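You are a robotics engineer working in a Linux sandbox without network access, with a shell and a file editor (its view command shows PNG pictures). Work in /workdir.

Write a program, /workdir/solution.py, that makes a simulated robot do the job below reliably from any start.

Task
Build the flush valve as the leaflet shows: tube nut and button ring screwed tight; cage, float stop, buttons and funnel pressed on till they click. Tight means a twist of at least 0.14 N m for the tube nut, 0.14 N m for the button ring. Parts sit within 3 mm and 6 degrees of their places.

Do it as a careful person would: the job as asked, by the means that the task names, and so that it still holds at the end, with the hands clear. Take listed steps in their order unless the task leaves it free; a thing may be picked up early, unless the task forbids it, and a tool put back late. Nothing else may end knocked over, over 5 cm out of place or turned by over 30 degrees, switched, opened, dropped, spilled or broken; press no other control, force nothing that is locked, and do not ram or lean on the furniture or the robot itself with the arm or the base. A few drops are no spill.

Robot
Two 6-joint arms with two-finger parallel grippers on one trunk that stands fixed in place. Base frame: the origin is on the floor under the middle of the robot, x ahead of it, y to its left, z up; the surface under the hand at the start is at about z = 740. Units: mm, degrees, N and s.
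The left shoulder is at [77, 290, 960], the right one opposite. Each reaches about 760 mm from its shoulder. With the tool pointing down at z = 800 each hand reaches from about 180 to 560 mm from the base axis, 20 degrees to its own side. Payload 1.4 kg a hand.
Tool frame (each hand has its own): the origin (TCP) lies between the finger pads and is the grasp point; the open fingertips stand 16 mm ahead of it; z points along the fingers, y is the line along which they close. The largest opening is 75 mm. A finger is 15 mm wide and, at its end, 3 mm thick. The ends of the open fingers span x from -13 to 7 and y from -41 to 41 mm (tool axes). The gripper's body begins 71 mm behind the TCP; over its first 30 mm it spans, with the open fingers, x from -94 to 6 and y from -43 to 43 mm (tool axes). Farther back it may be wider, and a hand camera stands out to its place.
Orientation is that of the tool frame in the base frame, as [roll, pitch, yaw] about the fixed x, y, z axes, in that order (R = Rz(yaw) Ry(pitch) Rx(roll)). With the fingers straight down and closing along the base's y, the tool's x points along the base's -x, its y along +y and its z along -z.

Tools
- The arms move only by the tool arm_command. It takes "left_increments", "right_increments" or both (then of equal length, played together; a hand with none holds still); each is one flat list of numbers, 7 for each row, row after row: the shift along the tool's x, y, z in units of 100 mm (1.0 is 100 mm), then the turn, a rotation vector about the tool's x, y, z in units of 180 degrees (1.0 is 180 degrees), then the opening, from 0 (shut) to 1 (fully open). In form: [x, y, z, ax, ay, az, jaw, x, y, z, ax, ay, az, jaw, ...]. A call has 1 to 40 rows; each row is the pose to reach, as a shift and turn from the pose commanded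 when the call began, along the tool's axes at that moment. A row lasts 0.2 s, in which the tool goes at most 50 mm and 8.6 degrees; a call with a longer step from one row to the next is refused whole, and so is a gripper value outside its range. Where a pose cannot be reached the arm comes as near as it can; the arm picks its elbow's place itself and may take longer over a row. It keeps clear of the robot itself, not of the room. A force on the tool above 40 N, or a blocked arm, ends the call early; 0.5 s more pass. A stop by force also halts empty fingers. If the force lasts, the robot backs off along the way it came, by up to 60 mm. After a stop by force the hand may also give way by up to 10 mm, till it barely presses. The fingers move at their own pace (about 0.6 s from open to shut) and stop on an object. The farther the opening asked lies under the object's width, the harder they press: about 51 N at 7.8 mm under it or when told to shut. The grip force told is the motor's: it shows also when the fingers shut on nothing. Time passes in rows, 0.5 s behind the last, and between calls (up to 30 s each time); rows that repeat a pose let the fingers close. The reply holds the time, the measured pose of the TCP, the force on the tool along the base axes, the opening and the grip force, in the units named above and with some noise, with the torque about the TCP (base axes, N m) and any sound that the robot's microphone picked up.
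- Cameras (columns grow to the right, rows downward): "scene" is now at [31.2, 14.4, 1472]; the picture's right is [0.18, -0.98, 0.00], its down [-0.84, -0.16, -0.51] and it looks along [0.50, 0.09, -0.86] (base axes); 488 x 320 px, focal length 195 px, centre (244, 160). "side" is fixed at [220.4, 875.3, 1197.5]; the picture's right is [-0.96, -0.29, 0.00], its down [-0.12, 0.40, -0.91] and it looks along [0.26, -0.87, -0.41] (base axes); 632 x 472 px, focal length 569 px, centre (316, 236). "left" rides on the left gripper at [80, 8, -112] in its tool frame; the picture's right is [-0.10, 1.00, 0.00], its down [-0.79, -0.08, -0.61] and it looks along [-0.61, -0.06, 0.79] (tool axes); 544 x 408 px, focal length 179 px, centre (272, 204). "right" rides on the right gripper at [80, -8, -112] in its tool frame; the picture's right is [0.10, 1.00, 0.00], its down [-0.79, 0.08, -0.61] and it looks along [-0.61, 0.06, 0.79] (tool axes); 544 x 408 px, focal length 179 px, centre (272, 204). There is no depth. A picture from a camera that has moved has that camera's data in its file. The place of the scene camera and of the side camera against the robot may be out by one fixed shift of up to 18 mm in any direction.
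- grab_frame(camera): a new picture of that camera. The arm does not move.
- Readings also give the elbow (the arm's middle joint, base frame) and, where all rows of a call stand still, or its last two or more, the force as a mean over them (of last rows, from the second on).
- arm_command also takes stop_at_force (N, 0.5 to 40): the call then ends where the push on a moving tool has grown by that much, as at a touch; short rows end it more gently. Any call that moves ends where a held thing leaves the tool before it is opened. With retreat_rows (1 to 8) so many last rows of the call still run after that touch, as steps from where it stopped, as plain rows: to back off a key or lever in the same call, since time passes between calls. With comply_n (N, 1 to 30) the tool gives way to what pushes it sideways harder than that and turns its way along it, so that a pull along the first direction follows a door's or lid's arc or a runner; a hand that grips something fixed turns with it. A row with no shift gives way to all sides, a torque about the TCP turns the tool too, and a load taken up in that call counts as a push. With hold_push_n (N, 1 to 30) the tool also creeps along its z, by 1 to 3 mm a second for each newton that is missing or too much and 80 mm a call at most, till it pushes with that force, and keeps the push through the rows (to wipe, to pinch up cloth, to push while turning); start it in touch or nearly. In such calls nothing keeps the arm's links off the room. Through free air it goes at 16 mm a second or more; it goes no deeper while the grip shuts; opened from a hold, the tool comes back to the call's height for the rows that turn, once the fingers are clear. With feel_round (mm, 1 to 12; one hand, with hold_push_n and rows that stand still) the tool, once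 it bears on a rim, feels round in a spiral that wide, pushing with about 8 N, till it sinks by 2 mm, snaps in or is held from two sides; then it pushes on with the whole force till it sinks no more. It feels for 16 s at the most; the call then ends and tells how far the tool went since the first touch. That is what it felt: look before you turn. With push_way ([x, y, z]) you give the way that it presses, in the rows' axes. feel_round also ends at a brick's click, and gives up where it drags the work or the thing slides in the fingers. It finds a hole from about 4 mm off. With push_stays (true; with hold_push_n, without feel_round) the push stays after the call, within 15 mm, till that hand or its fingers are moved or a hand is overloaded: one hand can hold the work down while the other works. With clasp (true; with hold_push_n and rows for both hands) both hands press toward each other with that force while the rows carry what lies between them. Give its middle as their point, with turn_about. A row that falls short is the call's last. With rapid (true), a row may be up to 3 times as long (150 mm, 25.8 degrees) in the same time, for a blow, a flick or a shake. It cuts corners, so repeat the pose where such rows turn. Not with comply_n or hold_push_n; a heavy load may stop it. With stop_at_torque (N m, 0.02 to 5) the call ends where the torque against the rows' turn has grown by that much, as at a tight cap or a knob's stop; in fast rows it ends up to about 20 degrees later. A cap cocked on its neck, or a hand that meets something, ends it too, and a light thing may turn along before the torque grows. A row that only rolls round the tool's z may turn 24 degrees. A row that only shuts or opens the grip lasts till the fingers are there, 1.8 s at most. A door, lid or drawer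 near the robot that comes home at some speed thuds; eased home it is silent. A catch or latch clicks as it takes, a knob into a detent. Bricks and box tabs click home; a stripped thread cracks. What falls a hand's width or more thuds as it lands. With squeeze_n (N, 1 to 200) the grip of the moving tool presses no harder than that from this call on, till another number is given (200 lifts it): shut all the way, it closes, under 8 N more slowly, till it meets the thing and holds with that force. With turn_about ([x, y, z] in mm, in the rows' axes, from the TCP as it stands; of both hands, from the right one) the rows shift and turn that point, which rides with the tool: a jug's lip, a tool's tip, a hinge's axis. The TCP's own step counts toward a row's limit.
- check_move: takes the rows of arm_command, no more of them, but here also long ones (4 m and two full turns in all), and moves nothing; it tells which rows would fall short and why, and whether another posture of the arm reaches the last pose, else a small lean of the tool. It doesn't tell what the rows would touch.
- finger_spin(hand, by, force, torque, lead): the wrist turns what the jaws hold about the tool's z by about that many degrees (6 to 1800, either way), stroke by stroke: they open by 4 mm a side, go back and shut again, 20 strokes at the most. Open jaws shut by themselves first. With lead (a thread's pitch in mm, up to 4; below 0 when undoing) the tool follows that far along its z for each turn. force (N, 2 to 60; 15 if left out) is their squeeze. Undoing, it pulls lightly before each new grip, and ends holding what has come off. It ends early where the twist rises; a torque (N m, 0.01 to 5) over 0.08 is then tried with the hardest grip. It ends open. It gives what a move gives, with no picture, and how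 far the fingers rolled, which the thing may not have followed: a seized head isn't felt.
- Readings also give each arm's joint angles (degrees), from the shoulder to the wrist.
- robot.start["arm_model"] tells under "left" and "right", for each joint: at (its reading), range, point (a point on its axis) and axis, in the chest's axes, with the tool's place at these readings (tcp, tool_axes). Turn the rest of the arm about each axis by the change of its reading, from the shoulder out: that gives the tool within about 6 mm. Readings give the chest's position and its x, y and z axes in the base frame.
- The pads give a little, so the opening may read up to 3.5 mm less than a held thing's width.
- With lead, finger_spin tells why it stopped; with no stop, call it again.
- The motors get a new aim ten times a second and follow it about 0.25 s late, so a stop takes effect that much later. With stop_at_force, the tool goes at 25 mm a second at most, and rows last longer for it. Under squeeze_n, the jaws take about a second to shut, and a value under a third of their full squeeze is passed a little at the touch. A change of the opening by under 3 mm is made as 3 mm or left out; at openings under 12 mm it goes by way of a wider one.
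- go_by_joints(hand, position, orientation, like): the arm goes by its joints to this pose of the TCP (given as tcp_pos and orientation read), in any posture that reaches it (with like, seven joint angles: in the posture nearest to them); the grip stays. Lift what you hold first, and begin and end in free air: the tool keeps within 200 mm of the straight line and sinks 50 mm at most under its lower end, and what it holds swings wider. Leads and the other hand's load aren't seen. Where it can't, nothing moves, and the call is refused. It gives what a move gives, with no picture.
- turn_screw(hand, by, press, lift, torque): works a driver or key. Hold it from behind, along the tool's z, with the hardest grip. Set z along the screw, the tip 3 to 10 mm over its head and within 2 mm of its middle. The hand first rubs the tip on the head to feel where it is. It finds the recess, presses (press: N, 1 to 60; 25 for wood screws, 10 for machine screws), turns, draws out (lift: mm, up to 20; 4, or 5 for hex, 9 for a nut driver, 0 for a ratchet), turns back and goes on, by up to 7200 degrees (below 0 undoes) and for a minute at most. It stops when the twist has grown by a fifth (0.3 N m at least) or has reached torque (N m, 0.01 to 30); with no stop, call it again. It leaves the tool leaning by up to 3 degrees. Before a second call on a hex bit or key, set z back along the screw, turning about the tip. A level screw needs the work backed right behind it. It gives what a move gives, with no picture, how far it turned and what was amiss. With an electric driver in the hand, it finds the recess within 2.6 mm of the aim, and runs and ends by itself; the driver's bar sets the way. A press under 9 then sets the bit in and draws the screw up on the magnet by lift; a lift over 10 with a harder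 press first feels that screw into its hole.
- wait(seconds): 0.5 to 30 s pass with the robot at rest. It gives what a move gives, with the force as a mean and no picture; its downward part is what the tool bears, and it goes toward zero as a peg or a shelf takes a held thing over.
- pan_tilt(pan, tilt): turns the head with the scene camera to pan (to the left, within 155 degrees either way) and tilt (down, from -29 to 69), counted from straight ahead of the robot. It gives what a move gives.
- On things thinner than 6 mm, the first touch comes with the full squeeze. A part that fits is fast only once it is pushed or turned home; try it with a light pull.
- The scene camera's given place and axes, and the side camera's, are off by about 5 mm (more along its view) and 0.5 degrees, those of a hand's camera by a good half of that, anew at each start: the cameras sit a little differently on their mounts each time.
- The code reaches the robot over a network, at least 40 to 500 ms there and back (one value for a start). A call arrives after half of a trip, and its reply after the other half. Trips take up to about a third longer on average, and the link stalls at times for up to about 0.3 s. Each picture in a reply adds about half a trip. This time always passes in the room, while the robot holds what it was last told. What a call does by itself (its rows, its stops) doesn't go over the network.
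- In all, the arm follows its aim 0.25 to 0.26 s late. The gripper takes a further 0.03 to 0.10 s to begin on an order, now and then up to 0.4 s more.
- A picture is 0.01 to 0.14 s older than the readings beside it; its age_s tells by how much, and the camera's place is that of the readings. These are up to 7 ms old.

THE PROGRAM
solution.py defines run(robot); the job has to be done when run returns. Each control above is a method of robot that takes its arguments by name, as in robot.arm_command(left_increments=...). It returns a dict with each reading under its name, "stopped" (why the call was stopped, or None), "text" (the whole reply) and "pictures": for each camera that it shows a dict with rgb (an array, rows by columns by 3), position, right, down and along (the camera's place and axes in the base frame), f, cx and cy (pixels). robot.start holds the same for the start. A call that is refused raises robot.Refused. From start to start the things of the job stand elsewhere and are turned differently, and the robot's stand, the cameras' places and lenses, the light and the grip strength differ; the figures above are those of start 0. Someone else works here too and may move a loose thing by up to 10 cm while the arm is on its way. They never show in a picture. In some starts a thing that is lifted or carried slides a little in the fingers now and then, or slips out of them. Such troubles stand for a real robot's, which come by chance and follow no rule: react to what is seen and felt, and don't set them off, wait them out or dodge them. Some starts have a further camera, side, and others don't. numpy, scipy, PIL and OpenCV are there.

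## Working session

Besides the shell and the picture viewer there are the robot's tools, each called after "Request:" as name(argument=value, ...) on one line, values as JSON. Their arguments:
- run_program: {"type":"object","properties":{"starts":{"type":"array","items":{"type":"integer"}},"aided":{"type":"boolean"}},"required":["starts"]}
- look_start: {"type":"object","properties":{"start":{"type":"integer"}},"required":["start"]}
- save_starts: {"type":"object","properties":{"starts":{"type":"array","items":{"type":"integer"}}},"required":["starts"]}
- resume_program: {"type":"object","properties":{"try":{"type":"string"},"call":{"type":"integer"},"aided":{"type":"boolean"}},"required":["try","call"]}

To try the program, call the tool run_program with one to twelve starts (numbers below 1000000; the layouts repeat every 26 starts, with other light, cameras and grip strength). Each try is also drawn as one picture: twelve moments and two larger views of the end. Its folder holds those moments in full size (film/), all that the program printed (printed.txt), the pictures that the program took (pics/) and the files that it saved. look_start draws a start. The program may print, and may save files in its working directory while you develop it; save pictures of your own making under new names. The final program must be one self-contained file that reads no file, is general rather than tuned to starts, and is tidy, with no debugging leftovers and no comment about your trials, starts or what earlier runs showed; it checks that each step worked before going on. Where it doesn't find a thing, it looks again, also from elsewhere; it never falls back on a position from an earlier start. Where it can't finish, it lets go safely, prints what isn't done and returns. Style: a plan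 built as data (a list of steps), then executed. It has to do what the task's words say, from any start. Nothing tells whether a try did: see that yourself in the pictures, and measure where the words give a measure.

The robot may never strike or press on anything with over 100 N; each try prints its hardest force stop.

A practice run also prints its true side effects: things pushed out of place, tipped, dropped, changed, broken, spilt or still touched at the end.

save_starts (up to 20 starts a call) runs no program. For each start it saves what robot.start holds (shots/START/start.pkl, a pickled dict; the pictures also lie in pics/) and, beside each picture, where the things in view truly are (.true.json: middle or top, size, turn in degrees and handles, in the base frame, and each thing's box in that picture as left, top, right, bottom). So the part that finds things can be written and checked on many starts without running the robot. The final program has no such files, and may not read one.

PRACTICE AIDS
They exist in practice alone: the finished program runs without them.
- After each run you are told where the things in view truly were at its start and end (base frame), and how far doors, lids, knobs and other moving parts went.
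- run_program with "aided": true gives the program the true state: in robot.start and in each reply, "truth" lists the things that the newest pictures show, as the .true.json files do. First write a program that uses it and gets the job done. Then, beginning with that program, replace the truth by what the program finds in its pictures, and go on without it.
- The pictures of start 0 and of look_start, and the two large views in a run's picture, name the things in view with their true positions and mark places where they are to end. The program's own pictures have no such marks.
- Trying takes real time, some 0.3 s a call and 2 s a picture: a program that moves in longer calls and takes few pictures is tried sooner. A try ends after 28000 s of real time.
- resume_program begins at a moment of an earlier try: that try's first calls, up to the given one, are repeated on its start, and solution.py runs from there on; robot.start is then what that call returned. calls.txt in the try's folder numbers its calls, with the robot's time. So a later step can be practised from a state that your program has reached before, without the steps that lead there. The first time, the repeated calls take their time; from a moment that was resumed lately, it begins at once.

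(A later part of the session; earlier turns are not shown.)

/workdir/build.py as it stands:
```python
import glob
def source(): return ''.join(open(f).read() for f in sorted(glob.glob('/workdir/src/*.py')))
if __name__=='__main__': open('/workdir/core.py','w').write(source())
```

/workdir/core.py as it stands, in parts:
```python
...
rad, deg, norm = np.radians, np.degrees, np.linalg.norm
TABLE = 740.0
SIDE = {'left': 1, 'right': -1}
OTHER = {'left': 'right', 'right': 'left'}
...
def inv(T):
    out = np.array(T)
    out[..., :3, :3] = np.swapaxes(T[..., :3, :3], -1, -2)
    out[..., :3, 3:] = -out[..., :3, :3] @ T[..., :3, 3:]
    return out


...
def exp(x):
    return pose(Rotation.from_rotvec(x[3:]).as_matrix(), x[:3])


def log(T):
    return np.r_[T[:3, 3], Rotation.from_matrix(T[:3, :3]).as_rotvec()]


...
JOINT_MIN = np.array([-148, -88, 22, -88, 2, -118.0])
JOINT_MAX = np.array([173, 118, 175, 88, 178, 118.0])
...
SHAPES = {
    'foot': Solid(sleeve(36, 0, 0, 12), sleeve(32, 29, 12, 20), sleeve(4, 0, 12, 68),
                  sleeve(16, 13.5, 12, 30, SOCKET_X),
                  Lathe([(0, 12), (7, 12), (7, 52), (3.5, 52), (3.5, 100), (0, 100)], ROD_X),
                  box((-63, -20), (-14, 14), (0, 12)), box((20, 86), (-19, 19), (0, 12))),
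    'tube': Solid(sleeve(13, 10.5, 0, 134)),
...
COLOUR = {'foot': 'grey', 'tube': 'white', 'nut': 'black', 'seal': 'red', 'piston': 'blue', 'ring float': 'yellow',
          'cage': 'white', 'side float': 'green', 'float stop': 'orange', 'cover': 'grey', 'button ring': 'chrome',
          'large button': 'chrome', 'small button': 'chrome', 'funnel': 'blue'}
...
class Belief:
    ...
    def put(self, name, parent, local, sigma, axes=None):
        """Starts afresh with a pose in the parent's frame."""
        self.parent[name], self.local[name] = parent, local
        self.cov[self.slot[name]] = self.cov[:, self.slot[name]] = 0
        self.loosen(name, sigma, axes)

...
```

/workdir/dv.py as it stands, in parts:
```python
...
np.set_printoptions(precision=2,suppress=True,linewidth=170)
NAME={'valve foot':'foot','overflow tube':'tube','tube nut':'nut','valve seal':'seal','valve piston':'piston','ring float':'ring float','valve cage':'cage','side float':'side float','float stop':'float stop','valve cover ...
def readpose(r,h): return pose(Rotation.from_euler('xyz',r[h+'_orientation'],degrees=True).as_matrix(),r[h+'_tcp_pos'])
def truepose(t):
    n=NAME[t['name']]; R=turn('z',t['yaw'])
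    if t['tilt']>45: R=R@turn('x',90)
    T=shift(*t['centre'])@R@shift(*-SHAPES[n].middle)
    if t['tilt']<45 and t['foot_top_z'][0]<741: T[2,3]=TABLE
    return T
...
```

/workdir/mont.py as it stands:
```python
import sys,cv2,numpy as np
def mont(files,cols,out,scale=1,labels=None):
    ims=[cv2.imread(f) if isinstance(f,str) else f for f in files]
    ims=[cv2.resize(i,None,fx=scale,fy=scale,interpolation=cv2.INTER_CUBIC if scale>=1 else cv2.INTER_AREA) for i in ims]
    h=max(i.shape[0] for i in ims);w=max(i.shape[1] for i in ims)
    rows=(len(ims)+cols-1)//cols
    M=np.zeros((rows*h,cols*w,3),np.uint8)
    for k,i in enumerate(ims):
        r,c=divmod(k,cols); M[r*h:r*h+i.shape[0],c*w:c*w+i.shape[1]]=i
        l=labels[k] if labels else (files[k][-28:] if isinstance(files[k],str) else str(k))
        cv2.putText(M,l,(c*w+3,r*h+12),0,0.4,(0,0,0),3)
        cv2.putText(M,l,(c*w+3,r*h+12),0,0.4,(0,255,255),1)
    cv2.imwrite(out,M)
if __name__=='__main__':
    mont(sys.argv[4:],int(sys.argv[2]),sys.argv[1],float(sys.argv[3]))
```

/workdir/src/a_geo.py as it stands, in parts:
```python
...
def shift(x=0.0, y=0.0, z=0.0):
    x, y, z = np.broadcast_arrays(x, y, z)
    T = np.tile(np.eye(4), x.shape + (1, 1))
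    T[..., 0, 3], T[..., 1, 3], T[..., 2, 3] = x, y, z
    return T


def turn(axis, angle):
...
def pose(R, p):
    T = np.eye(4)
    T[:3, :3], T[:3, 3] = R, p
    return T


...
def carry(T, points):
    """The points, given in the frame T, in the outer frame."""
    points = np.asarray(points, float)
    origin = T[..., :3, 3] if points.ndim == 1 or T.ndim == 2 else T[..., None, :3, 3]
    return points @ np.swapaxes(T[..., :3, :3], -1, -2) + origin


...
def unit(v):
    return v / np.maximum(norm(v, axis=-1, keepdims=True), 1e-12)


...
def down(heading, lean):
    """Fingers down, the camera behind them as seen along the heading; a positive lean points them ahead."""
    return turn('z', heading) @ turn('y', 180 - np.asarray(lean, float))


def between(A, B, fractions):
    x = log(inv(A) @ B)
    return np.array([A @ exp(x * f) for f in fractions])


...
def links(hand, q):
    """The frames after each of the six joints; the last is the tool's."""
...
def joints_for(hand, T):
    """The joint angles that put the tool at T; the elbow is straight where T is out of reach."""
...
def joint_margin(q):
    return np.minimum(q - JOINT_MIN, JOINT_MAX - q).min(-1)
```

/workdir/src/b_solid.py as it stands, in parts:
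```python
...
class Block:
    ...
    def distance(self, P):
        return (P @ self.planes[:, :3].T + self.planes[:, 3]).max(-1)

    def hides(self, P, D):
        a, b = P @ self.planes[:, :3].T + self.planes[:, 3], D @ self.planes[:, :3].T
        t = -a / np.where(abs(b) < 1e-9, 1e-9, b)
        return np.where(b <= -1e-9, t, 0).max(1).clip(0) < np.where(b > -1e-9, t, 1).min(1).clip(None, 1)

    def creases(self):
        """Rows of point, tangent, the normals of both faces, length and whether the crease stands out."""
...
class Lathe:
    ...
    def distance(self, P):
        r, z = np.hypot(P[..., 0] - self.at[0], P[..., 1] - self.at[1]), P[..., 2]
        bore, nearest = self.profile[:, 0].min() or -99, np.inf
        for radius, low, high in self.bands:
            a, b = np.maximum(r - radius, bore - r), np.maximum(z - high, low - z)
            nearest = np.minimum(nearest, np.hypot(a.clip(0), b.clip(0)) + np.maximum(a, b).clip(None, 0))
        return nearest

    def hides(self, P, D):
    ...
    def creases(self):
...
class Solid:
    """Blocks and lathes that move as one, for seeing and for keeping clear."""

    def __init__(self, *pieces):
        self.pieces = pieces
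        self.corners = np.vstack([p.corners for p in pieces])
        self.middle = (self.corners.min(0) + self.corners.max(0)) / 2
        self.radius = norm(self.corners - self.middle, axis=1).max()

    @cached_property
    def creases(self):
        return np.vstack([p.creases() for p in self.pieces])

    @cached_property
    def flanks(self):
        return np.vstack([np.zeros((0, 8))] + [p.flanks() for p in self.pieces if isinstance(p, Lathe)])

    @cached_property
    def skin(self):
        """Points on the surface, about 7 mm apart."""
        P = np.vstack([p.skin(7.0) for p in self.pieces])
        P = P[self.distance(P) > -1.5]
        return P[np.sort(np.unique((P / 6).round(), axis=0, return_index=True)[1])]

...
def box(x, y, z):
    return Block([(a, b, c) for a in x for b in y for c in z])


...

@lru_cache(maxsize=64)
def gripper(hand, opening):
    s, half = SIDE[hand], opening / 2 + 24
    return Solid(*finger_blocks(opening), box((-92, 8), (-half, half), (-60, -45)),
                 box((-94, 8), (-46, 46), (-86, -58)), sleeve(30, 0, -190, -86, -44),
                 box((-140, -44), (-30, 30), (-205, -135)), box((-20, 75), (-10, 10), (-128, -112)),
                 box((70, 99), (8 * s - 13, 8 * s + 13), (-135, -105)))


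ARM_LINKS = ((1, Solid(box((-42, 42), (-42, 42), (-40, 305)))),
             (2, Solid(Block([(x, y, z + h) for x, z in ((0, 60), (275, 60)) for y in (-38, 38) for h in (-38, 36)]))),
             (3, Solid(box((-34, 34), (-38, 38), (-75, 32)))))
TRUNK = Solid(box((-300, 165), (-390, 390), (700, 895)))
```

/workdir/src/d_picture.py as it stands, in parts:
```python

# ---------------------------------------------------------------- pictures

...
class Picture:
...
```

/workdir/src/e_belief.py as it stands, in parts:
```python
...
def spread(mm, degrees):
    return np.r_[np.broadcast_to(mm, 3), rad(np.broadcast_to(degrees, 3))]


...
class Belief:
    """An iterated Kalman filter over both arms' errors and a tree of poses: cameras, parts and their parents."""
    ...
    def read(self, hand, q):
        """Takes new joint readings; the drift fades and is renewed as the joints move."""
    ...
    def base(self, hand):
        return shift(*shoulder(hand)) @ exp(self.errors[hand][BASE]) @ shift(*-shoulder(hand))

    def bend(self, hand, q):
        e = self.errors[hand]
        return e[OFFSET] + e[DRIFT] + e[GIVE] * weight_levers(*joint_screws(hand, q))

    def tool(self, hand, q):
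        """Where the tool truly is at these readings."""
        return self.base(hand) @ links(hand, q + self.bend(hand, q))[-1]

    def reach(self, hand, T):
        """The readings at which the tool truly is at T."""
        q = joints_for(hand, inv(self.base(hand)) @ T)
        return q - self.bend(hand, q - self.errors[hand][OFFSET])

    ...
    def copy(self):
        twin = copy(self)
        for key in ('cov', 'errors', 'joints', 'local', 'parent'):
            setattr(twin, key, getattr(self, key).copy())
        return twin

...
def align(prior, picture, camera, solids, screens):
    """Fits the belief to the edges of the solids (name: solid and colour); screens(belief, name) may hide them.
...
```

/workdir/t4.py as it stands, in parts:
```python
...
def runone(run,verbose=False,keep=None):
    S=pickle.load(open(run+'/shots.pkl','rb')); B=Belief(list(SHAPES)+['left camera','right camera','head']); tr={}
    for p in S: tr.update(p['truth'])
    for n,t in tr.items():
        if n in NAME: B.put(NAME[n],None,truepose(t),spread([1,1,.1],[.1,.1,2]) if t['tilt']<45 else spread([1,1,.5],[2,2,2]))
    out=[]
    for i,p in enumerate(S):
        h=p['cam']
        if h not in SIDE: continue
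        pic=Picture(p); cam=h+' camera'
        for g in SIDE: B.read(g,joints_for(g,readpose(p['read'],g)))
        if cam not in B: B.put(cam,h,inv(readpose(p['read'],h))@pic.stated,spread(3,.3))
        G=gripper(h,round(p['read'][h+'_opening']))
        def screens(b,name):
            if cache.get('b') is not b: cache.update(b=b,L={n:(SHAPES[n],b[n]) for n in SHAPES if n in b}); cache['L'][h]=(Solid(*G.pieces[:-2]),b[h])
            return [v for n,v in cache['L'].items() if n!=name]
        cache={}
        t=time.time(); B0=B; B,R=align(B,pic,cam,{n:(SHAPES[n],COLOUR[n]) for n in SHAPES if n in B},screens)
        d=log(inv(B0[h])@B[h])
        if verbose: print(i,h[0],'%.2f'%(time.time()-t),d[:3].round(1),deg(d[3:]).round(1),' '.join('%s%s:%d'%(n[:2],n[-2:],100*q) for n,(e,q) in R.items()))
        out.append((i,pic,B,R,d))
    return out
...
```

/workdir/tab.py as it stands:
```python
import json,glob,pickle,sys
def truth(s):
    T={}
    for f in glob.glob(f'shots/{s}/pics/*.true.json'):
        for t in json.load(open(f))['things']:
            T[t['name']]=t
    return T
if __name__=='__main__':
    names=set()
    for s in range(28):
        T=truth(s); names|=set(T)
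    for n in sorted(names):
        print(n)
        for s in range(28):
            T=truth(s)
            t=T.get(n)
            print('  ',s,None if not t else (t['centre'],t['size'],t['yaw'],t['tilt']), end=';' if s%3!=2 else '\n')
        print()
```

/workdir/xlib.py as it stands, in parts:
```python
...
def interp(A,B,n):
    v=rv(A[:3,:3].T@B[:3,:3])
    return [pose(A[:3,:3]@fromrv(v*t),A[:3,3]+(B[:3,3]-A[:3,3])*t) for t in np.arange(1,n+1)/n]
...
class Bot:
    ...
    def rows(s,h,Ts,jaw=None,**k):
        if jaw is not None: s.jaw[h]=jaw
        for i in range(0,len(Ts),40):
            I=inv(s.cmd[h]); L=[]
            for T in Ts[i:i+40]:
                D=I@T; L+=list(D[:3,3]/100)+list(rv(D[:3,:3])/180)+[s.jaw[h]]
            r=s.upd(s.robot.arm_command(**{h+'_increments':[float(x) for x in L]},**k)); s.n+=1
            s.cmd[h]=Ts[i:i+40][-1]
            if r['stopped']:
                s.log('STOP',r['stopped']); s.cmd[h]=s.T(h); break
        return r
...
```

View /workdir/v/a.png

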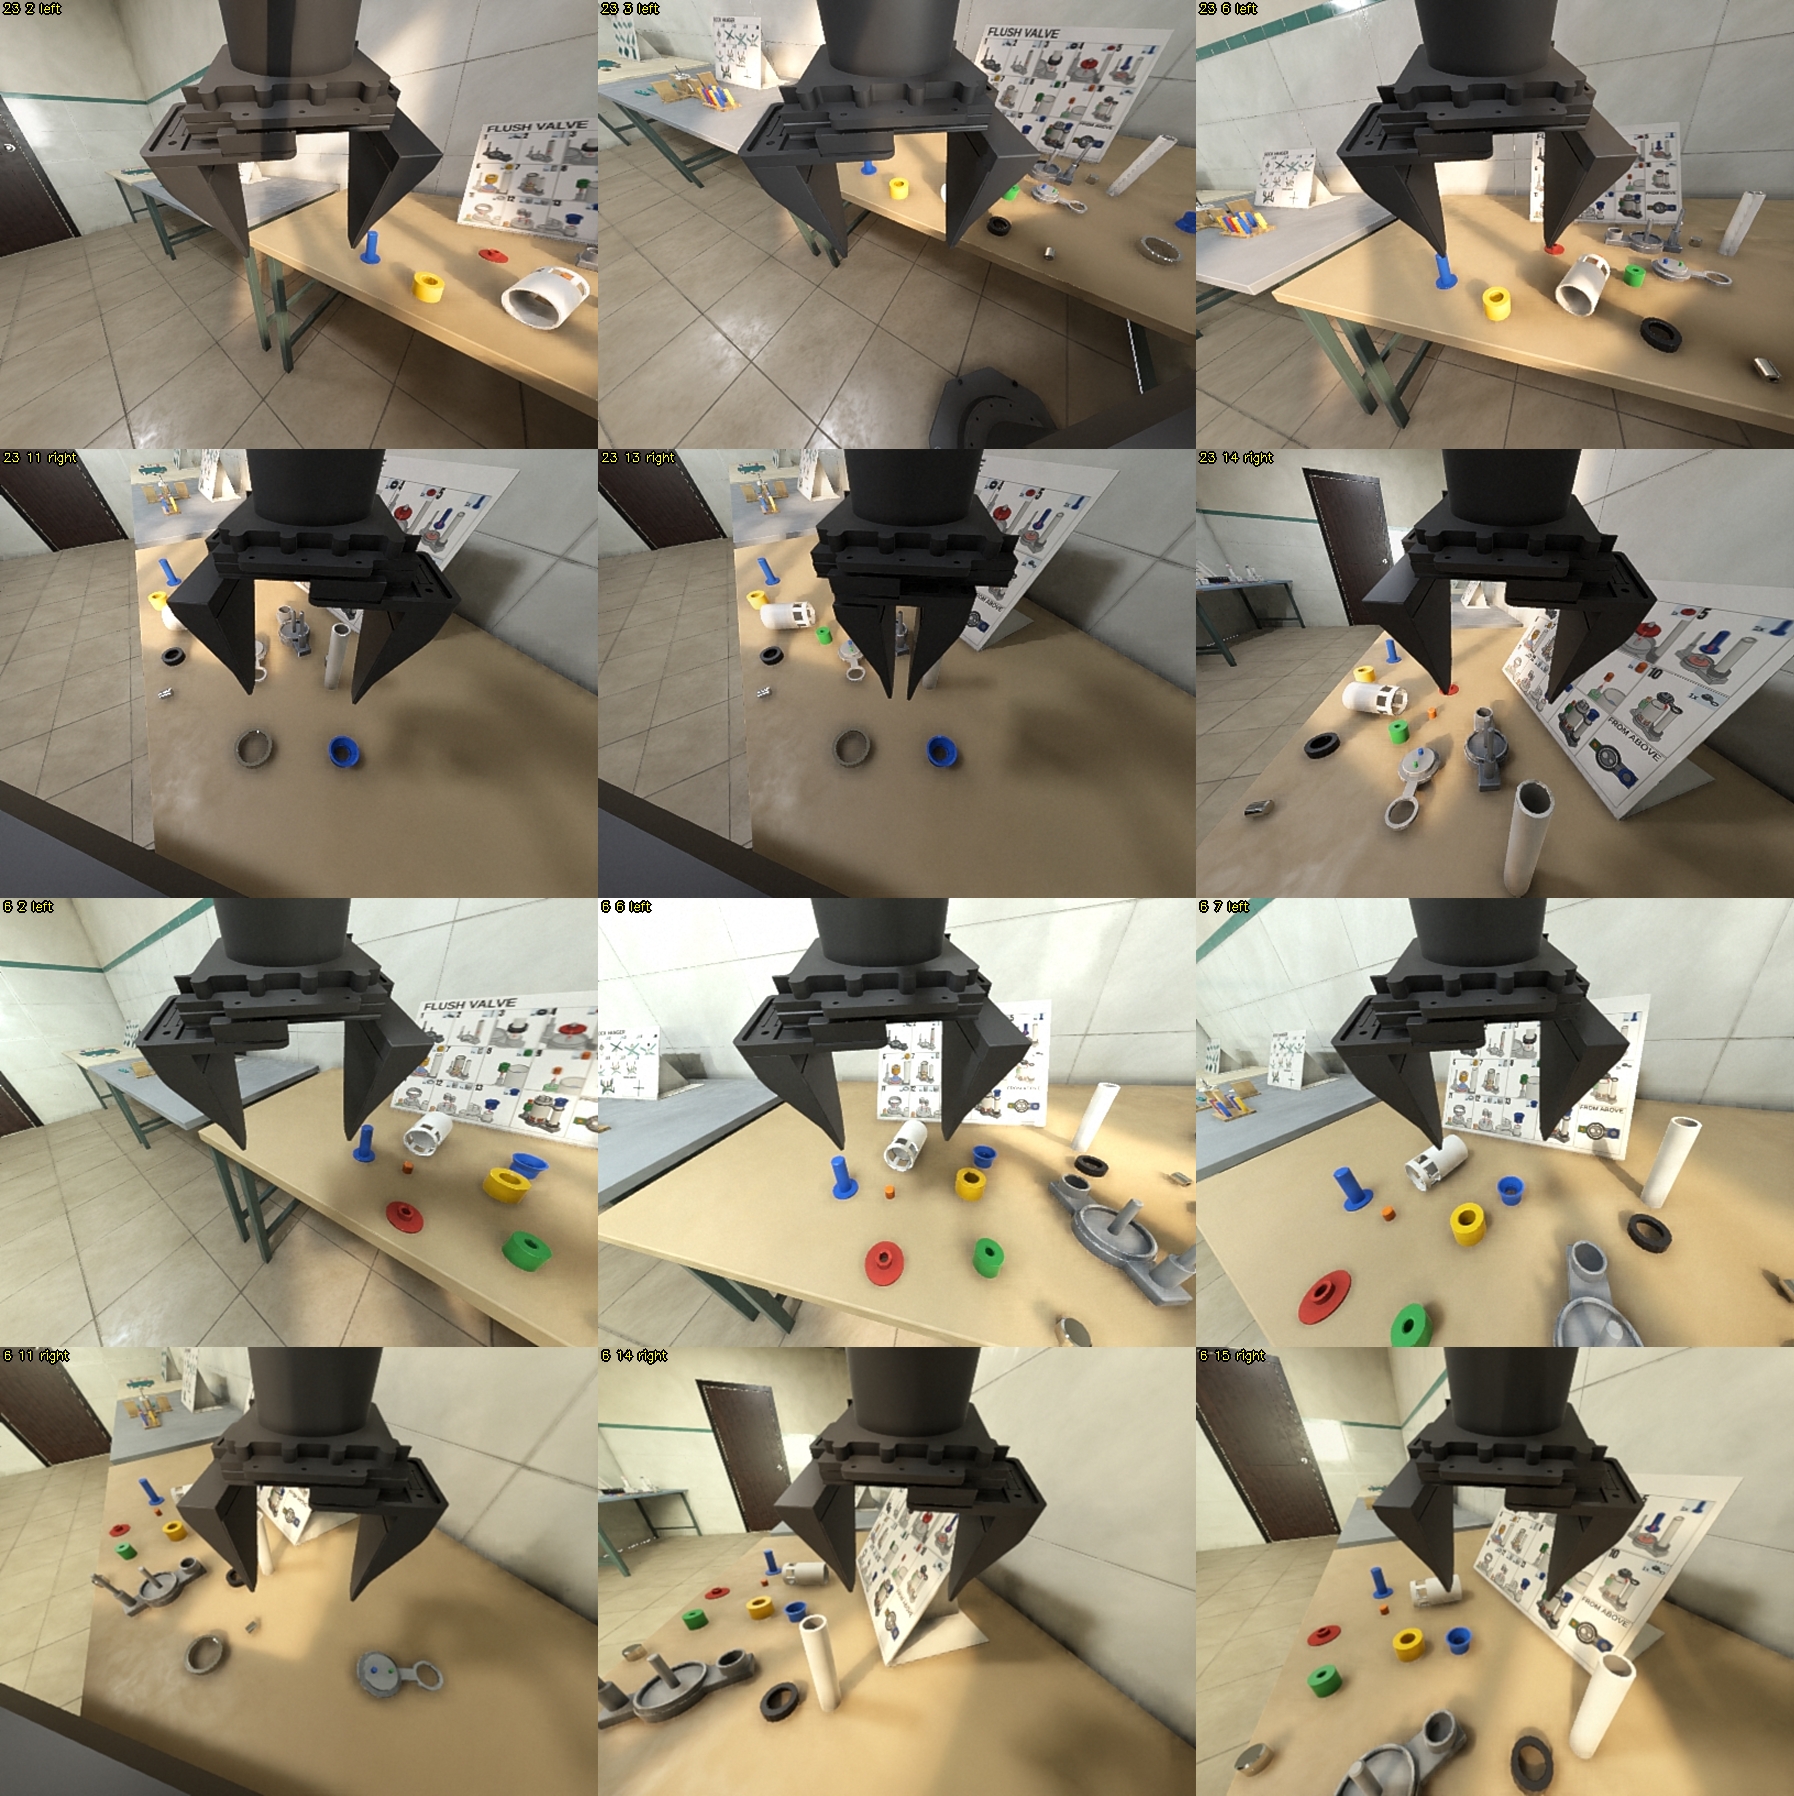

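```bash
cd /workdir/src; python3 - <<'E'
s=open('b_solid.py').read()
a=s.index('TRUNK =')
s=s[:a]+'''TRUNK = Solid(box((-300, 165), (-390, 390), (700, 895)), box((-80, 40), (-50, 50), (895, 1500)),
              *(box((5, 115), (y - 55, y + 55), (895, 1000)) for y in (-300, 300)))
FAR = 30.0


def clearance(solid, poses, obstacles):
    """For each pose, the gap between the solid and the obstacles (pairs of solid and pose), up to FAR."""
    groups, centres, radii = solid.clusters
    gaps, centres = np.full(len(poses), FAR), carry(poses, centres)
    for obstacle, T in obstacles:
        k, g = np.nonzero(norm(centres - carry(T, obstacle.middle), axis=2) - radii < obstacle.radius + FAR)
        if len(k):
            near = obstacle.distance(carry(inv(T), centres[k, g])) - radii[g] < gaps[k]
            k, g, M = k[near], g[near], inv(T) @ poses
            for i in range(0, len(k), 2000):
                a, b = k[i:i + 2000], g[i:i + 2000]
                np.minimum.at(gaps, a, obstacle.distance(carry(M[a], groups[b])).min(1))
    return gaps


def headroom(solid, poses):
    """How far the solid's lowest point is above the table."""
    lowest = poses[..., 2, 3] + (poses[..., 2, :3] @ solid.extremes.T).min(-1)
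    return lowest - TABLE
'''
s=s.replace('''    @cached_property
    def clusters(self):''','''    @cached_property
    def extremes(self):
        P = np.vstack([p.corners if isinstance(p, Block) else p.creases()[:, :3] for p in self.pieces])
        return P[ConvexHull(P).vertices]

    @cached_property
    def clusters(self):''')
s=s.replace('''@lru_cache(maxsize=64)
def gripper(hand, opening):''','''@lru_cache(maxsize=64)
def gripper(hand, opening, camera=True):''')
s=s.replace('''box((-140, -44), (-30, 30), (-205, -135)), box((-20, 75), (-10, 10), (-128, -112)),
                 box((70, 99), (8 * s - 13, 8 * s + 13), (-135, -105)))''','''box((-140, -44), (-30, 30), (-205, -135)),
                 *camera * (box((-20, 75), (-10, 10), (-128, -112)), box((70, 99), (8 * s - 13, 8 * s + 13), (-135, -105))))''')
open('b_solid.py','w').write(s)
E
cat > f_arms.py <<'E'


# ---------------------------------------------------------------- moving the arms

STIFFNESS = np.array([80, 80, 80, 25, 10, 10.0])      # N m per radian
FULL_OPENING = 75.0


class Trouble(Exception):
    """A step went wrong in a way that another attempt may mend."""


def ease(path, mm, degrees):
    """Where along a dense list of poses the rows fall (as fractional indices), starting and ending at half pace."""
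    step = inv(path[:-1]) @ path[1:]
    angle = deg(np.arccos(((np.trace(step, axis1=1, axis2=2) - 2) / 2).clip(-1, 1)))
    length = np.r_[0, np.maximum(norm(step[:, :3, 3], axis=1) / mm, angle / degrees).cumsum()]
    pace = np.r_[0.5, np.ones(max(int(np.ceil(length[-1] - 1)), 0)), 0.5] if length[-1] > 0.5 else np.ones(1)
    return np.interp(pace.cumsum() / pace.sum() * length[-1], length, np.arange(len(path)))


class Arms:
    """Sends rows, keeps track of the commanded poses and hands the readings to the belief."""

    def __init__(self, robot, belief):
        self.robot, self.belief, self.reply = robot, belief, robot.start
        self.aim = {hand: self.read_pose(hand) for hand in SIDE}
        self.jaw = {hand: min(self.opening(hand), FULL_OPENING) for hand in SIDE}
        self.lag = {hand: np.zeros((2, 6)) for hand in SIDE}
        self.heard = ''
        self.take(robot.start)

    def read_pose(self, hand):
        R = Rotation.from_euler('xyz', self.reply[hand + '_orientation'], degrees=True)
        return pose(R.as_matrix(), self.reply[hand + '_tcp_pos'])

    def joints(self, hand):
        return self.belief.joints[hand]

    def opening(self, hand):
        return self.reply[hand + '_opening']

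    def load(self, hand):
        """Force and torque on the tool."""
        force = self.reply.get(hand + '_mean force') or self.reply[hand + '_contact_force']
        return np.r_[force, self.reply[hand + '_ft_torque']]

    def take(self, reply):
        self.reply = reply
        self.heard += reply['text']
        for hand in SIDE:
            self.belief.read(hand, joints_for(hand, self.read_pose(hand)))

    def send(self, hand, poses, hold=1, **options):
        """Plays commanded poses; tells whether the arm was let run to the end."""
        poses = list(poses) + [poses[-1]] * hold
        before = self.joints(hand)
        for first in range(0, len(poses), 40):
            rows = [np.r_[log(inv(self.aim[hand]) @ T) / np.repeat([100, np.pi], 3), self.jaw[hand] / FULL_OPENING]
                    for T in poses[first:first + 40]]
            self.take(self.robot.arm_command(**{hand + '_increments': np.ravel(rows).tolist()}, **options))
            self.aim[hand] = poses[first + len(rows) - 1]
            if self.reply['stopped'] or 'as far as the arm can' in self.reply['text']:
                self.aim[hand] = self.read_pose(hand)
                return False
        self.moved = self.joints(hand) - before
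        return True

    def commanded(self, hand):
        return joints_for(hand, self.aim[hand])

    def learn_lag(self, hand):
        """Notes how far each joint trails its command after a free move one way or the other."""
        trail = self.commanded(hand) - self.joints(hand)
        for row, sign in zip(self.lag[hand], (-1, 1)):
            row += (sign * self.moved > 0.7) * 0.3 * (trail - row).clip(-1, 1)

    def lead(self, hand, q):
        """The command that brings the joints to q in spite of their friction."""
        step, trail = q - self.joints(hand), self.commanded(hand) - self.joints(hand)
        sliding = np.where(step < 0, *self.lag[hand])
        extra = (sliding - trail) * (1 - np.exp(-abs(step) / 0.2))
        return q + trail + np.where((abs(step) > 1) | (extra * step > 0), extra, 0)

    def sweep(self, hand, stations, hold=1, mm=42.0, **options):
        """Moves the command by the joints through a list of joint angles."""
        poses, a = [], self.commanded(hand)
        for b in stations:
            at = ease(links(hand, np.linspace(a, b, 41))[-1], mm, 7.5) / 40
            poses += list(links(hand, a + at[:, None] * (b - a))[-1])
            a = b
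        return self.send(hand, poses, hold, **options)

    def follow(self, hand, path, mm=12.0, hold=1, push=None, **options):
        """Takes the true tool along a dense list of poses; push is a further command offset in the joints."""
        at = ease(path, mm, 7.0)
        q = self.belief.reach(hand, path)
        q = np.stack([np.interp(at, np.arange(len(path)), column) for column in q.T], 1)
        trail, now, rows = self.commanded(hand) - self.joints(hand), self.joints(hand), []
        for goal in q:
            step = goal - now
            extra = (np.where(step < 0, *self.lag[hand]) - trail) * (1 - np.exp(-abs(step) / 0.2))
            trail, now = trail + np.where((abs(step) > 1) | (extra * step > 0), extra, 0), goal
            rows.append(goal + trail)
        return self.sweep_rows(hand, np.array(rows), hold, **options)

    def sweep_rows(self, hand, rows, hold=1, **options):
        poses = []
        for T in links(hand, rows.clip(JOINT_MIN - 3, JOINT_MAX + 0.5))[-1]:
            last = poses[-1] if poses else self.aim[hand]
            x = log(inv(last) @ T)
            count = int(max(norm(x[:3]) / 48, deg(norm(x[3:])) / 8.3)) + 1
            poses += list(between(last, T, np.arange(1, count + 1) / count))
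        return self.send(hand, poses, hold, **options)

    def line(self, hand, T, **options):
        """Takes the true tool straight to T."""
        return self.follow(hand, between(self.belief[hand], T, np.linspace(0, 1, 9)), **options)

    def grip(self, hand, opening, squeeze=200):
        self.jaw[hand] = float(np.clip(opening, 0, FULL_OPENING))
        self.send(hand, [self.aim[hand]], hold=0, squeeze_n=squeeze)
E
cat > g_scene.py <<'E'


# ---------------------------------------------------------------- the scene

class Scene:
    def __init__(self, robot):
        self.robot = robot
        self.belief = Belief([*SHAPES, 'left camera', 'right camera', 'head'])
        self.arms = Arms(robot, self.belief)
        self.fixtures = []
        self.random = np.random.default_rng(0)
        for hand in SIDE:
            mount = inv(self.arms.read_pose(hand)) @ Picture(robot.start['pictures'][hand]).stated
            self.belief.put(hand + ' camera', hand, mount, spread(3, 0.3))

    def parts(self):
        return [name for name in SHAPES if name in self.belief]

    def root(self, name):
        """The hand that carries a part, or None."""
        while name not in (None, *SIDE):
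            name = self.belief.parent[name]
        return name

    def gripper(self, hand, camera=True):
        return gripper(hand, round(self.arms.opening(hand)), camera)

    def arm_solids(self, hand, q, opening=None):
        """The solids of an arm and of what it carries, with their poses at the readings q."""
        belief = self.belief
        frames = [belief.base(hand) @ T for T in links(hand, q + belief.bend(hand, q))]
        held = [(SHAPES[name], frames[-1] @ inv(belief[hand]) @ belief[name])
                for name in self.parts() if self.root(name) == hand]
        fingers = self.gripper(hand) if opening is None else gripper(hand, round(opening))
        return [(fingers, frames[-1]), *held, *((solid, frames[k]) for k, solid in ARM_LINKS)]

    def standing(self, but=()):
        return self.fixtures + [(SHAPES[name], self.belief[name]) for name in self.parts()
                                if name not in but and not self.root(name)]

    def room(self, hand, q, obstacles, opening=None, arm=None):
        """The gap that the arm keeps at each of the readings q; arm is the other arm's solids."""
        solids, gaps = self.arm_solids(hand, q, opening), FAR
        for k, (solid, poses) in enumerate(solids):
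            near = obstacles + [(TRUNK, np.eye(4))] * (k < len(solids) - 3)
            gaps = np.min([gaps + 0 * q[:, 0], clearance(solid, poses, near), headroom(solid, poses)], axis=0)
            if arm:
                gaps = np.minimum(gaps, (clearance(solid, poses, arm) - 8) * FAR / (FAR - 8))
        return gaps

    def other_arm(self, hand):
        return self.arm_solids(OTHER[hand], self.arms.joints(OTHER[hand]))

    def route(self, hand, goal, tries=60):
        """Joint stations that lead to the goal in free air, or None."""
        start, obstacles, arm = self.arms.joints(hand), self.standing(), self.other_arm(hand)
        ends = self.room(hand, np.array([start, goal]), obstacles, arm=arm)
        if ends[1] < 0:
            return None
        places, known = self.belief.tool(hand, np.array([start, goal])), {}

        def free(a, b):
            key = a.tobytes() + b.tobytes()
            if key not in known:
                q = np.linspace(a, b, int(abs(b - a).max() / 2.5) + 3)
                away = norm(self.belief.tool(hand, q)[:, None, :3, 3] - places[:, :3, 3], axis=2)
                wanted = np.minimum(18, (ends - 1.5 + 0.12 * away).min(1))
                known[key] = (self.room(hand, q, obstacles, arm=arm) >= wanted).all()
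            return known[key]

        def raised(k, height, jitter=0.0):
            q = self.belief.reach(hand, shift(z=max(height - places[k, 2, 3], 25)) @ places[k])
            return (q + jitter * self.random.normal(size=6)).clip(JOINT_MIN + 4, JOINT_MAX - 4)

        ups = [[[]] + [[raised(k, z)] for z in (0, 880, 940, 1000, 1070)] for k in (0, 1)]
        ways = [a + b for a in ups[0] for b in ups[1]]
        ways += [ups[0][self.random.integers(6)] + [raised(k % 2, 1020, 22.0)] + ups[1][self.random.integers(6)]
                 for k in range(tries)]
        ways = [[start, *way, goal] for way in ways]
        for way in sorted(ways, key=lambda w: norm(np.diff(w, axis=0), axis=1).sum() + 12 * len(w)):
            if all(free(a, b) for a, b in zip(way, way[1:])):
                return way[1:]
        return None

    def travel(self, hand, T, mm=42.0):
        arms, goal = self.arms, self.belief.reach(hand, T)
        way = self.route(hand, goal)
        if way is None:
            raise Trouble('no free way for the %s hand' % hand)
        off = log(inv(arms.aim[hand]) @ arms.read_pose(hand))
        if norm(off[:3]) > 10 or deg(norm(off[3:])) > 3:
            arms.aim[hand] = arms.read_pose(hand)
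        sliding = np.where(goal < ([arms.joints(hand)] + way)[-2], *arms.lag[hand])
        if not arms.sweep(hand, way[:-1] + [goal + sliding], mm=mm):
            raise Trouble('the %s hand was stopped on its way' % hand)
        arms.learn_lag(hand)

    def view(self, hand, point, merit, distances=(130, 170, 220), but=(), arm=None):
        """The pose from which the hand's camera sees the point best; merit rates the directions to the camera."""
        mount = self.belief.local[hand + ' camera']
        rays = np.array([(turn('y', -a) @ turn('x', b))[:3, 2] for a, b in ((12, 0), (14, -28), (14, 28), (33, -38), (33, 38))])
        spots = mount[:3, 3] + np.multiply.outer(distances, rays).reshape(-1, 3)
        heading, lean = np.mgrid[-180:180:15, -25:81:13].reshape(2, -1)
        poses = (shift(*point) @ down(heading, lean)[:, None] @ shift(*-spots.T)).reshape(-1, 4, 4)
        q = self.belief.reach(hand, poses)
        eyes = carry(poses, mount[:3, 3])
        depth = carry(inv(poses @ mount), point)[:, 2]
        score = merit(unit(eyes - point)) - np.log(depth) - norm(q - self.arms.joints(hand), axis=1) / 400
        keep = (joint_margin(q) > 4) & np.isfinite(score)
        arm = self.other_arm(hand) if arm is None else arm
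        for solid, T in self.standing(but) + arm[:1]:
            keep[keep] = ~solid.hides(carry(inv(T), eyes[keep]), carry(inv(T), point))
        order = np.flatnonzero(keep)[np.argsort(-score[keep])]
        for first in range(0, len(order), 60):
            batch = order[first:first + 60]
            batch = batch[self.room(hand, q[batch], self.standing(), arm=arm) > 15]
            if len(batch):
                return poses[batch[0]]
        return None

    def look(self, hand):
        shot = self.robot.grab_frame(camera=hand)['pictures'][hand]
        return self.study(Picture(shot), hand)

    def study(self, picture, hand):
        solids = {name: (SHAPES[name], COLOUR[name]) for name in self.parts()}
        arms = [(self.gripper(hand, False), self.belief[hand])] + self.other_arm(hand)[:1] + self.other_arm(hand)[-3:]

        @lru_cache(maxsize=1)
        def placed(belief):
            return {name: (SHAPES[name], belief[name]) for name in solids if name in SHAPES}

        def screens(belief, name):
            return [v for n, v in placed(belief).items() if n != name] + [(arms[0][0], belief[hand])] + arms[1:]

        belief, rating = align(self.belief, picture, hand + ' camera', solids, screens)
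        vars(self.belief).update(vars(belief))
        return picture, rating
E
cd /workdir; cat > solution.py <<'E'
import sys; sys.path.insert(0,'/workdir')
from dv import *
def run(robot):
    S=Scene(robot); B=S.belief; A=S.arms; f=open('log.txt','w'); shots=[]
    def P(*a): print(*a,file=f,flush=True)
    import tab,os
    for n,t in tab.truth(int(os.getcwd().split('start')[-1])).items():
        if n in NAME: B.put(NAME[n],None,truepose(t),spread([.4,.4,.1],[.1,.1,.5]) if t['tilt']<45 else spread([1,1,.5],[2,2,2]))
    P(S.parts())
    def look(h,tag):
        pic,R=S.look(h); P(tag,' '.join('%s%s:%d'%(n[:2],n[-2:],100*q) for n,(e,q) in R.items()))
        shots.append(dict(tag=tag,hand=h,shot=dict(f=pic.focal,cx=pic.centre[0]+.5,cy=pic.centre[1]+.5,rgb=pic.rgb.astype(np.uint8),right=pic.stated[:3,0],down=pic.stated[:3,1],along=pic.stated[:3,2],position=pic.stated[:3,3]),belief=B.copy(),opening=A.opening(h)))
    park={h:shift(200,480*SIDE[h],1000)@down(30*SIDE[h],0) for h in SIDE}
    for h in SIDE: S.travel(h,park[h])
    for h in SIDE:
        s=SIDE[h]
        for x,y,z,hd,ln in [(300,280,940,-10,0),(470,250,940,-25,25),(440,60,940,-10,25),(300,60,940,-30,0)]:
            S.travel(h,shift(x,y*s,z)@down(hd*s,ln)); look(h,'survey')
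        if h=='right':
            T0=shift(340,-50,930)@down(10,-10); S.travel(h,T0); rng=np.random.default_rng(0)
            for k in range(14):
                T=shift(*rng.normal(size=2)*[.7,1.5,3][k%3],-4*(k%2)-k*.3)@T0; e=[]
                for i in range(3):
                    A.line(h,T); A.learn_lag(h); e.append((B[h]-T)[:3,3].round(1))
                P('fine',*e)
            P(A.lag)
        A.grip(h,30)
        for n in S.parts():
            p=carry(B[n],SHAPES[n].middle)
            if n in('ring float','side float','float stop','large button') or (n!='foot' and p[1]*s<0): continue
            for k in range(4 if n in('foot','cover') else 2):
                az=k*90+45*(h=='left') if n in('foot','cover') else k*120; el=[8,35,15,55][k]
                want=(turn('z',az)@turn('y',-el))[:3,0]
                t=time.time(); T=S.view(h,p,lambda d:1.0*(d[:,:2]@want[:2])-2*abs(d[:,2]-want[2]),distances=(75,100,130,170) if n not in('foot','tube','cage') else (110,130,160),but=[n])
                if T is None: P('no view',n); continue
                try: t1=time.time(); S.travel(h,T)
                except Trouble as e: P(n,e); continue
                P('  ',round(t1-t,2),(B[h]-T)[:3,3].round(1)); look(h,n)
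        S.travel(h,park[h])
    pickle.dump(shots,open('close.pkl','wb'))
E
python3 -c "
from tab import truth
print([(s,len(truth(s))) for s in range(40)])"; cat > fake.py <<'E'
"""kinematic stand-in for the robot, to catch exceptions before a run"""
from dv import *
class Fake:
    class Refused(Exception): pass
    def __init__(s,start):
        s.start=pickle.load(open(f'/workdir/shots/{start}/start.pkl','rb')); s.r=dict(s.start); s.T={h:readpose(s.r,h) for h in SIDE}; s.t=0
    def arm_command(s,**k):
        for h in SIDE:
            if h+'_increments' in k:
                R=np.reshape(k[h+'_increments'],(-1,7)); assert len(R)<=40; Ts=[np.eye(4)]+[exp(r[:6]*np.repeat([100,np.pi],3)) for r in R]
                for a,b in zip(Ts,Ts[1:]): x=log(inv(a)@b); assert norm(x[:3])<=50 and deg(norm(x[3:]))<=8.6,x
                s.T[h]=s.T[h]@Ts[-1]; s.t+=.2*len(R)+.6
                s.r={**s.r,h+'_tcp_pos':list(s.T[h][:3,3]),h+'_orientation':list(Rotation.from_matrix(s.T[h][:3,:3]).as_euler('xyz',degrees=True)),h+'_opening':R[-1,6]*75,'stopped':None,'time_s':s.t}
        return s.r
    def grab_frame(s,camera):
        p=dict(s.start['pictures'][camera]); p['rgb']=p['rgb']*0+128; return {'pictures':{camera:p}}
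E
mkdir -p /tmp/start22; cd /tmp/start22; ln -sf /workdir/shots shots; time python3 -c "
import sys; sys.path.insert(0,'/workdir')
from fake import *; import solution
r=Fake(22); solution.run(r); print(r.t)"; grep -v '^[a-z]* ' log.txt | head -20
```

```text
[(0, 14), (1, 15), (2, 14), (3, 14), (4, 14), (5, 14), (6, 15), (7, 14), (8, 14), (9, 14), (10, 14), (11, 14), (12, 14), (13, 14), (14, 14), (15, 14), (16, 14), (17, 14), (18, 14), (19, 14), (20, 14), (21, 14), (22, 14), (23, 14), (24, 15), (25, 14), (26, 14), (27, 15), (28, 14), (29, 14), (30, 14), (31, 14), (32, 14), (33, 15), (34, 14), (35, 14), (36, 14), (37, 15), (38, 14), (39, 14)]
172.19999999999993
['foot', 'tube', 'nut', 'seal', 'piston', 'ring float', 'cage', 'side float', 'float stop', 'cover', 'button ring', 'large button', 'small button', 'funnel']
{'left': array([[ 0., -0., -0.,  0.,  0., -0.],
real	0m8.461s
user	0m8.143s
sys	0m0.181s
```

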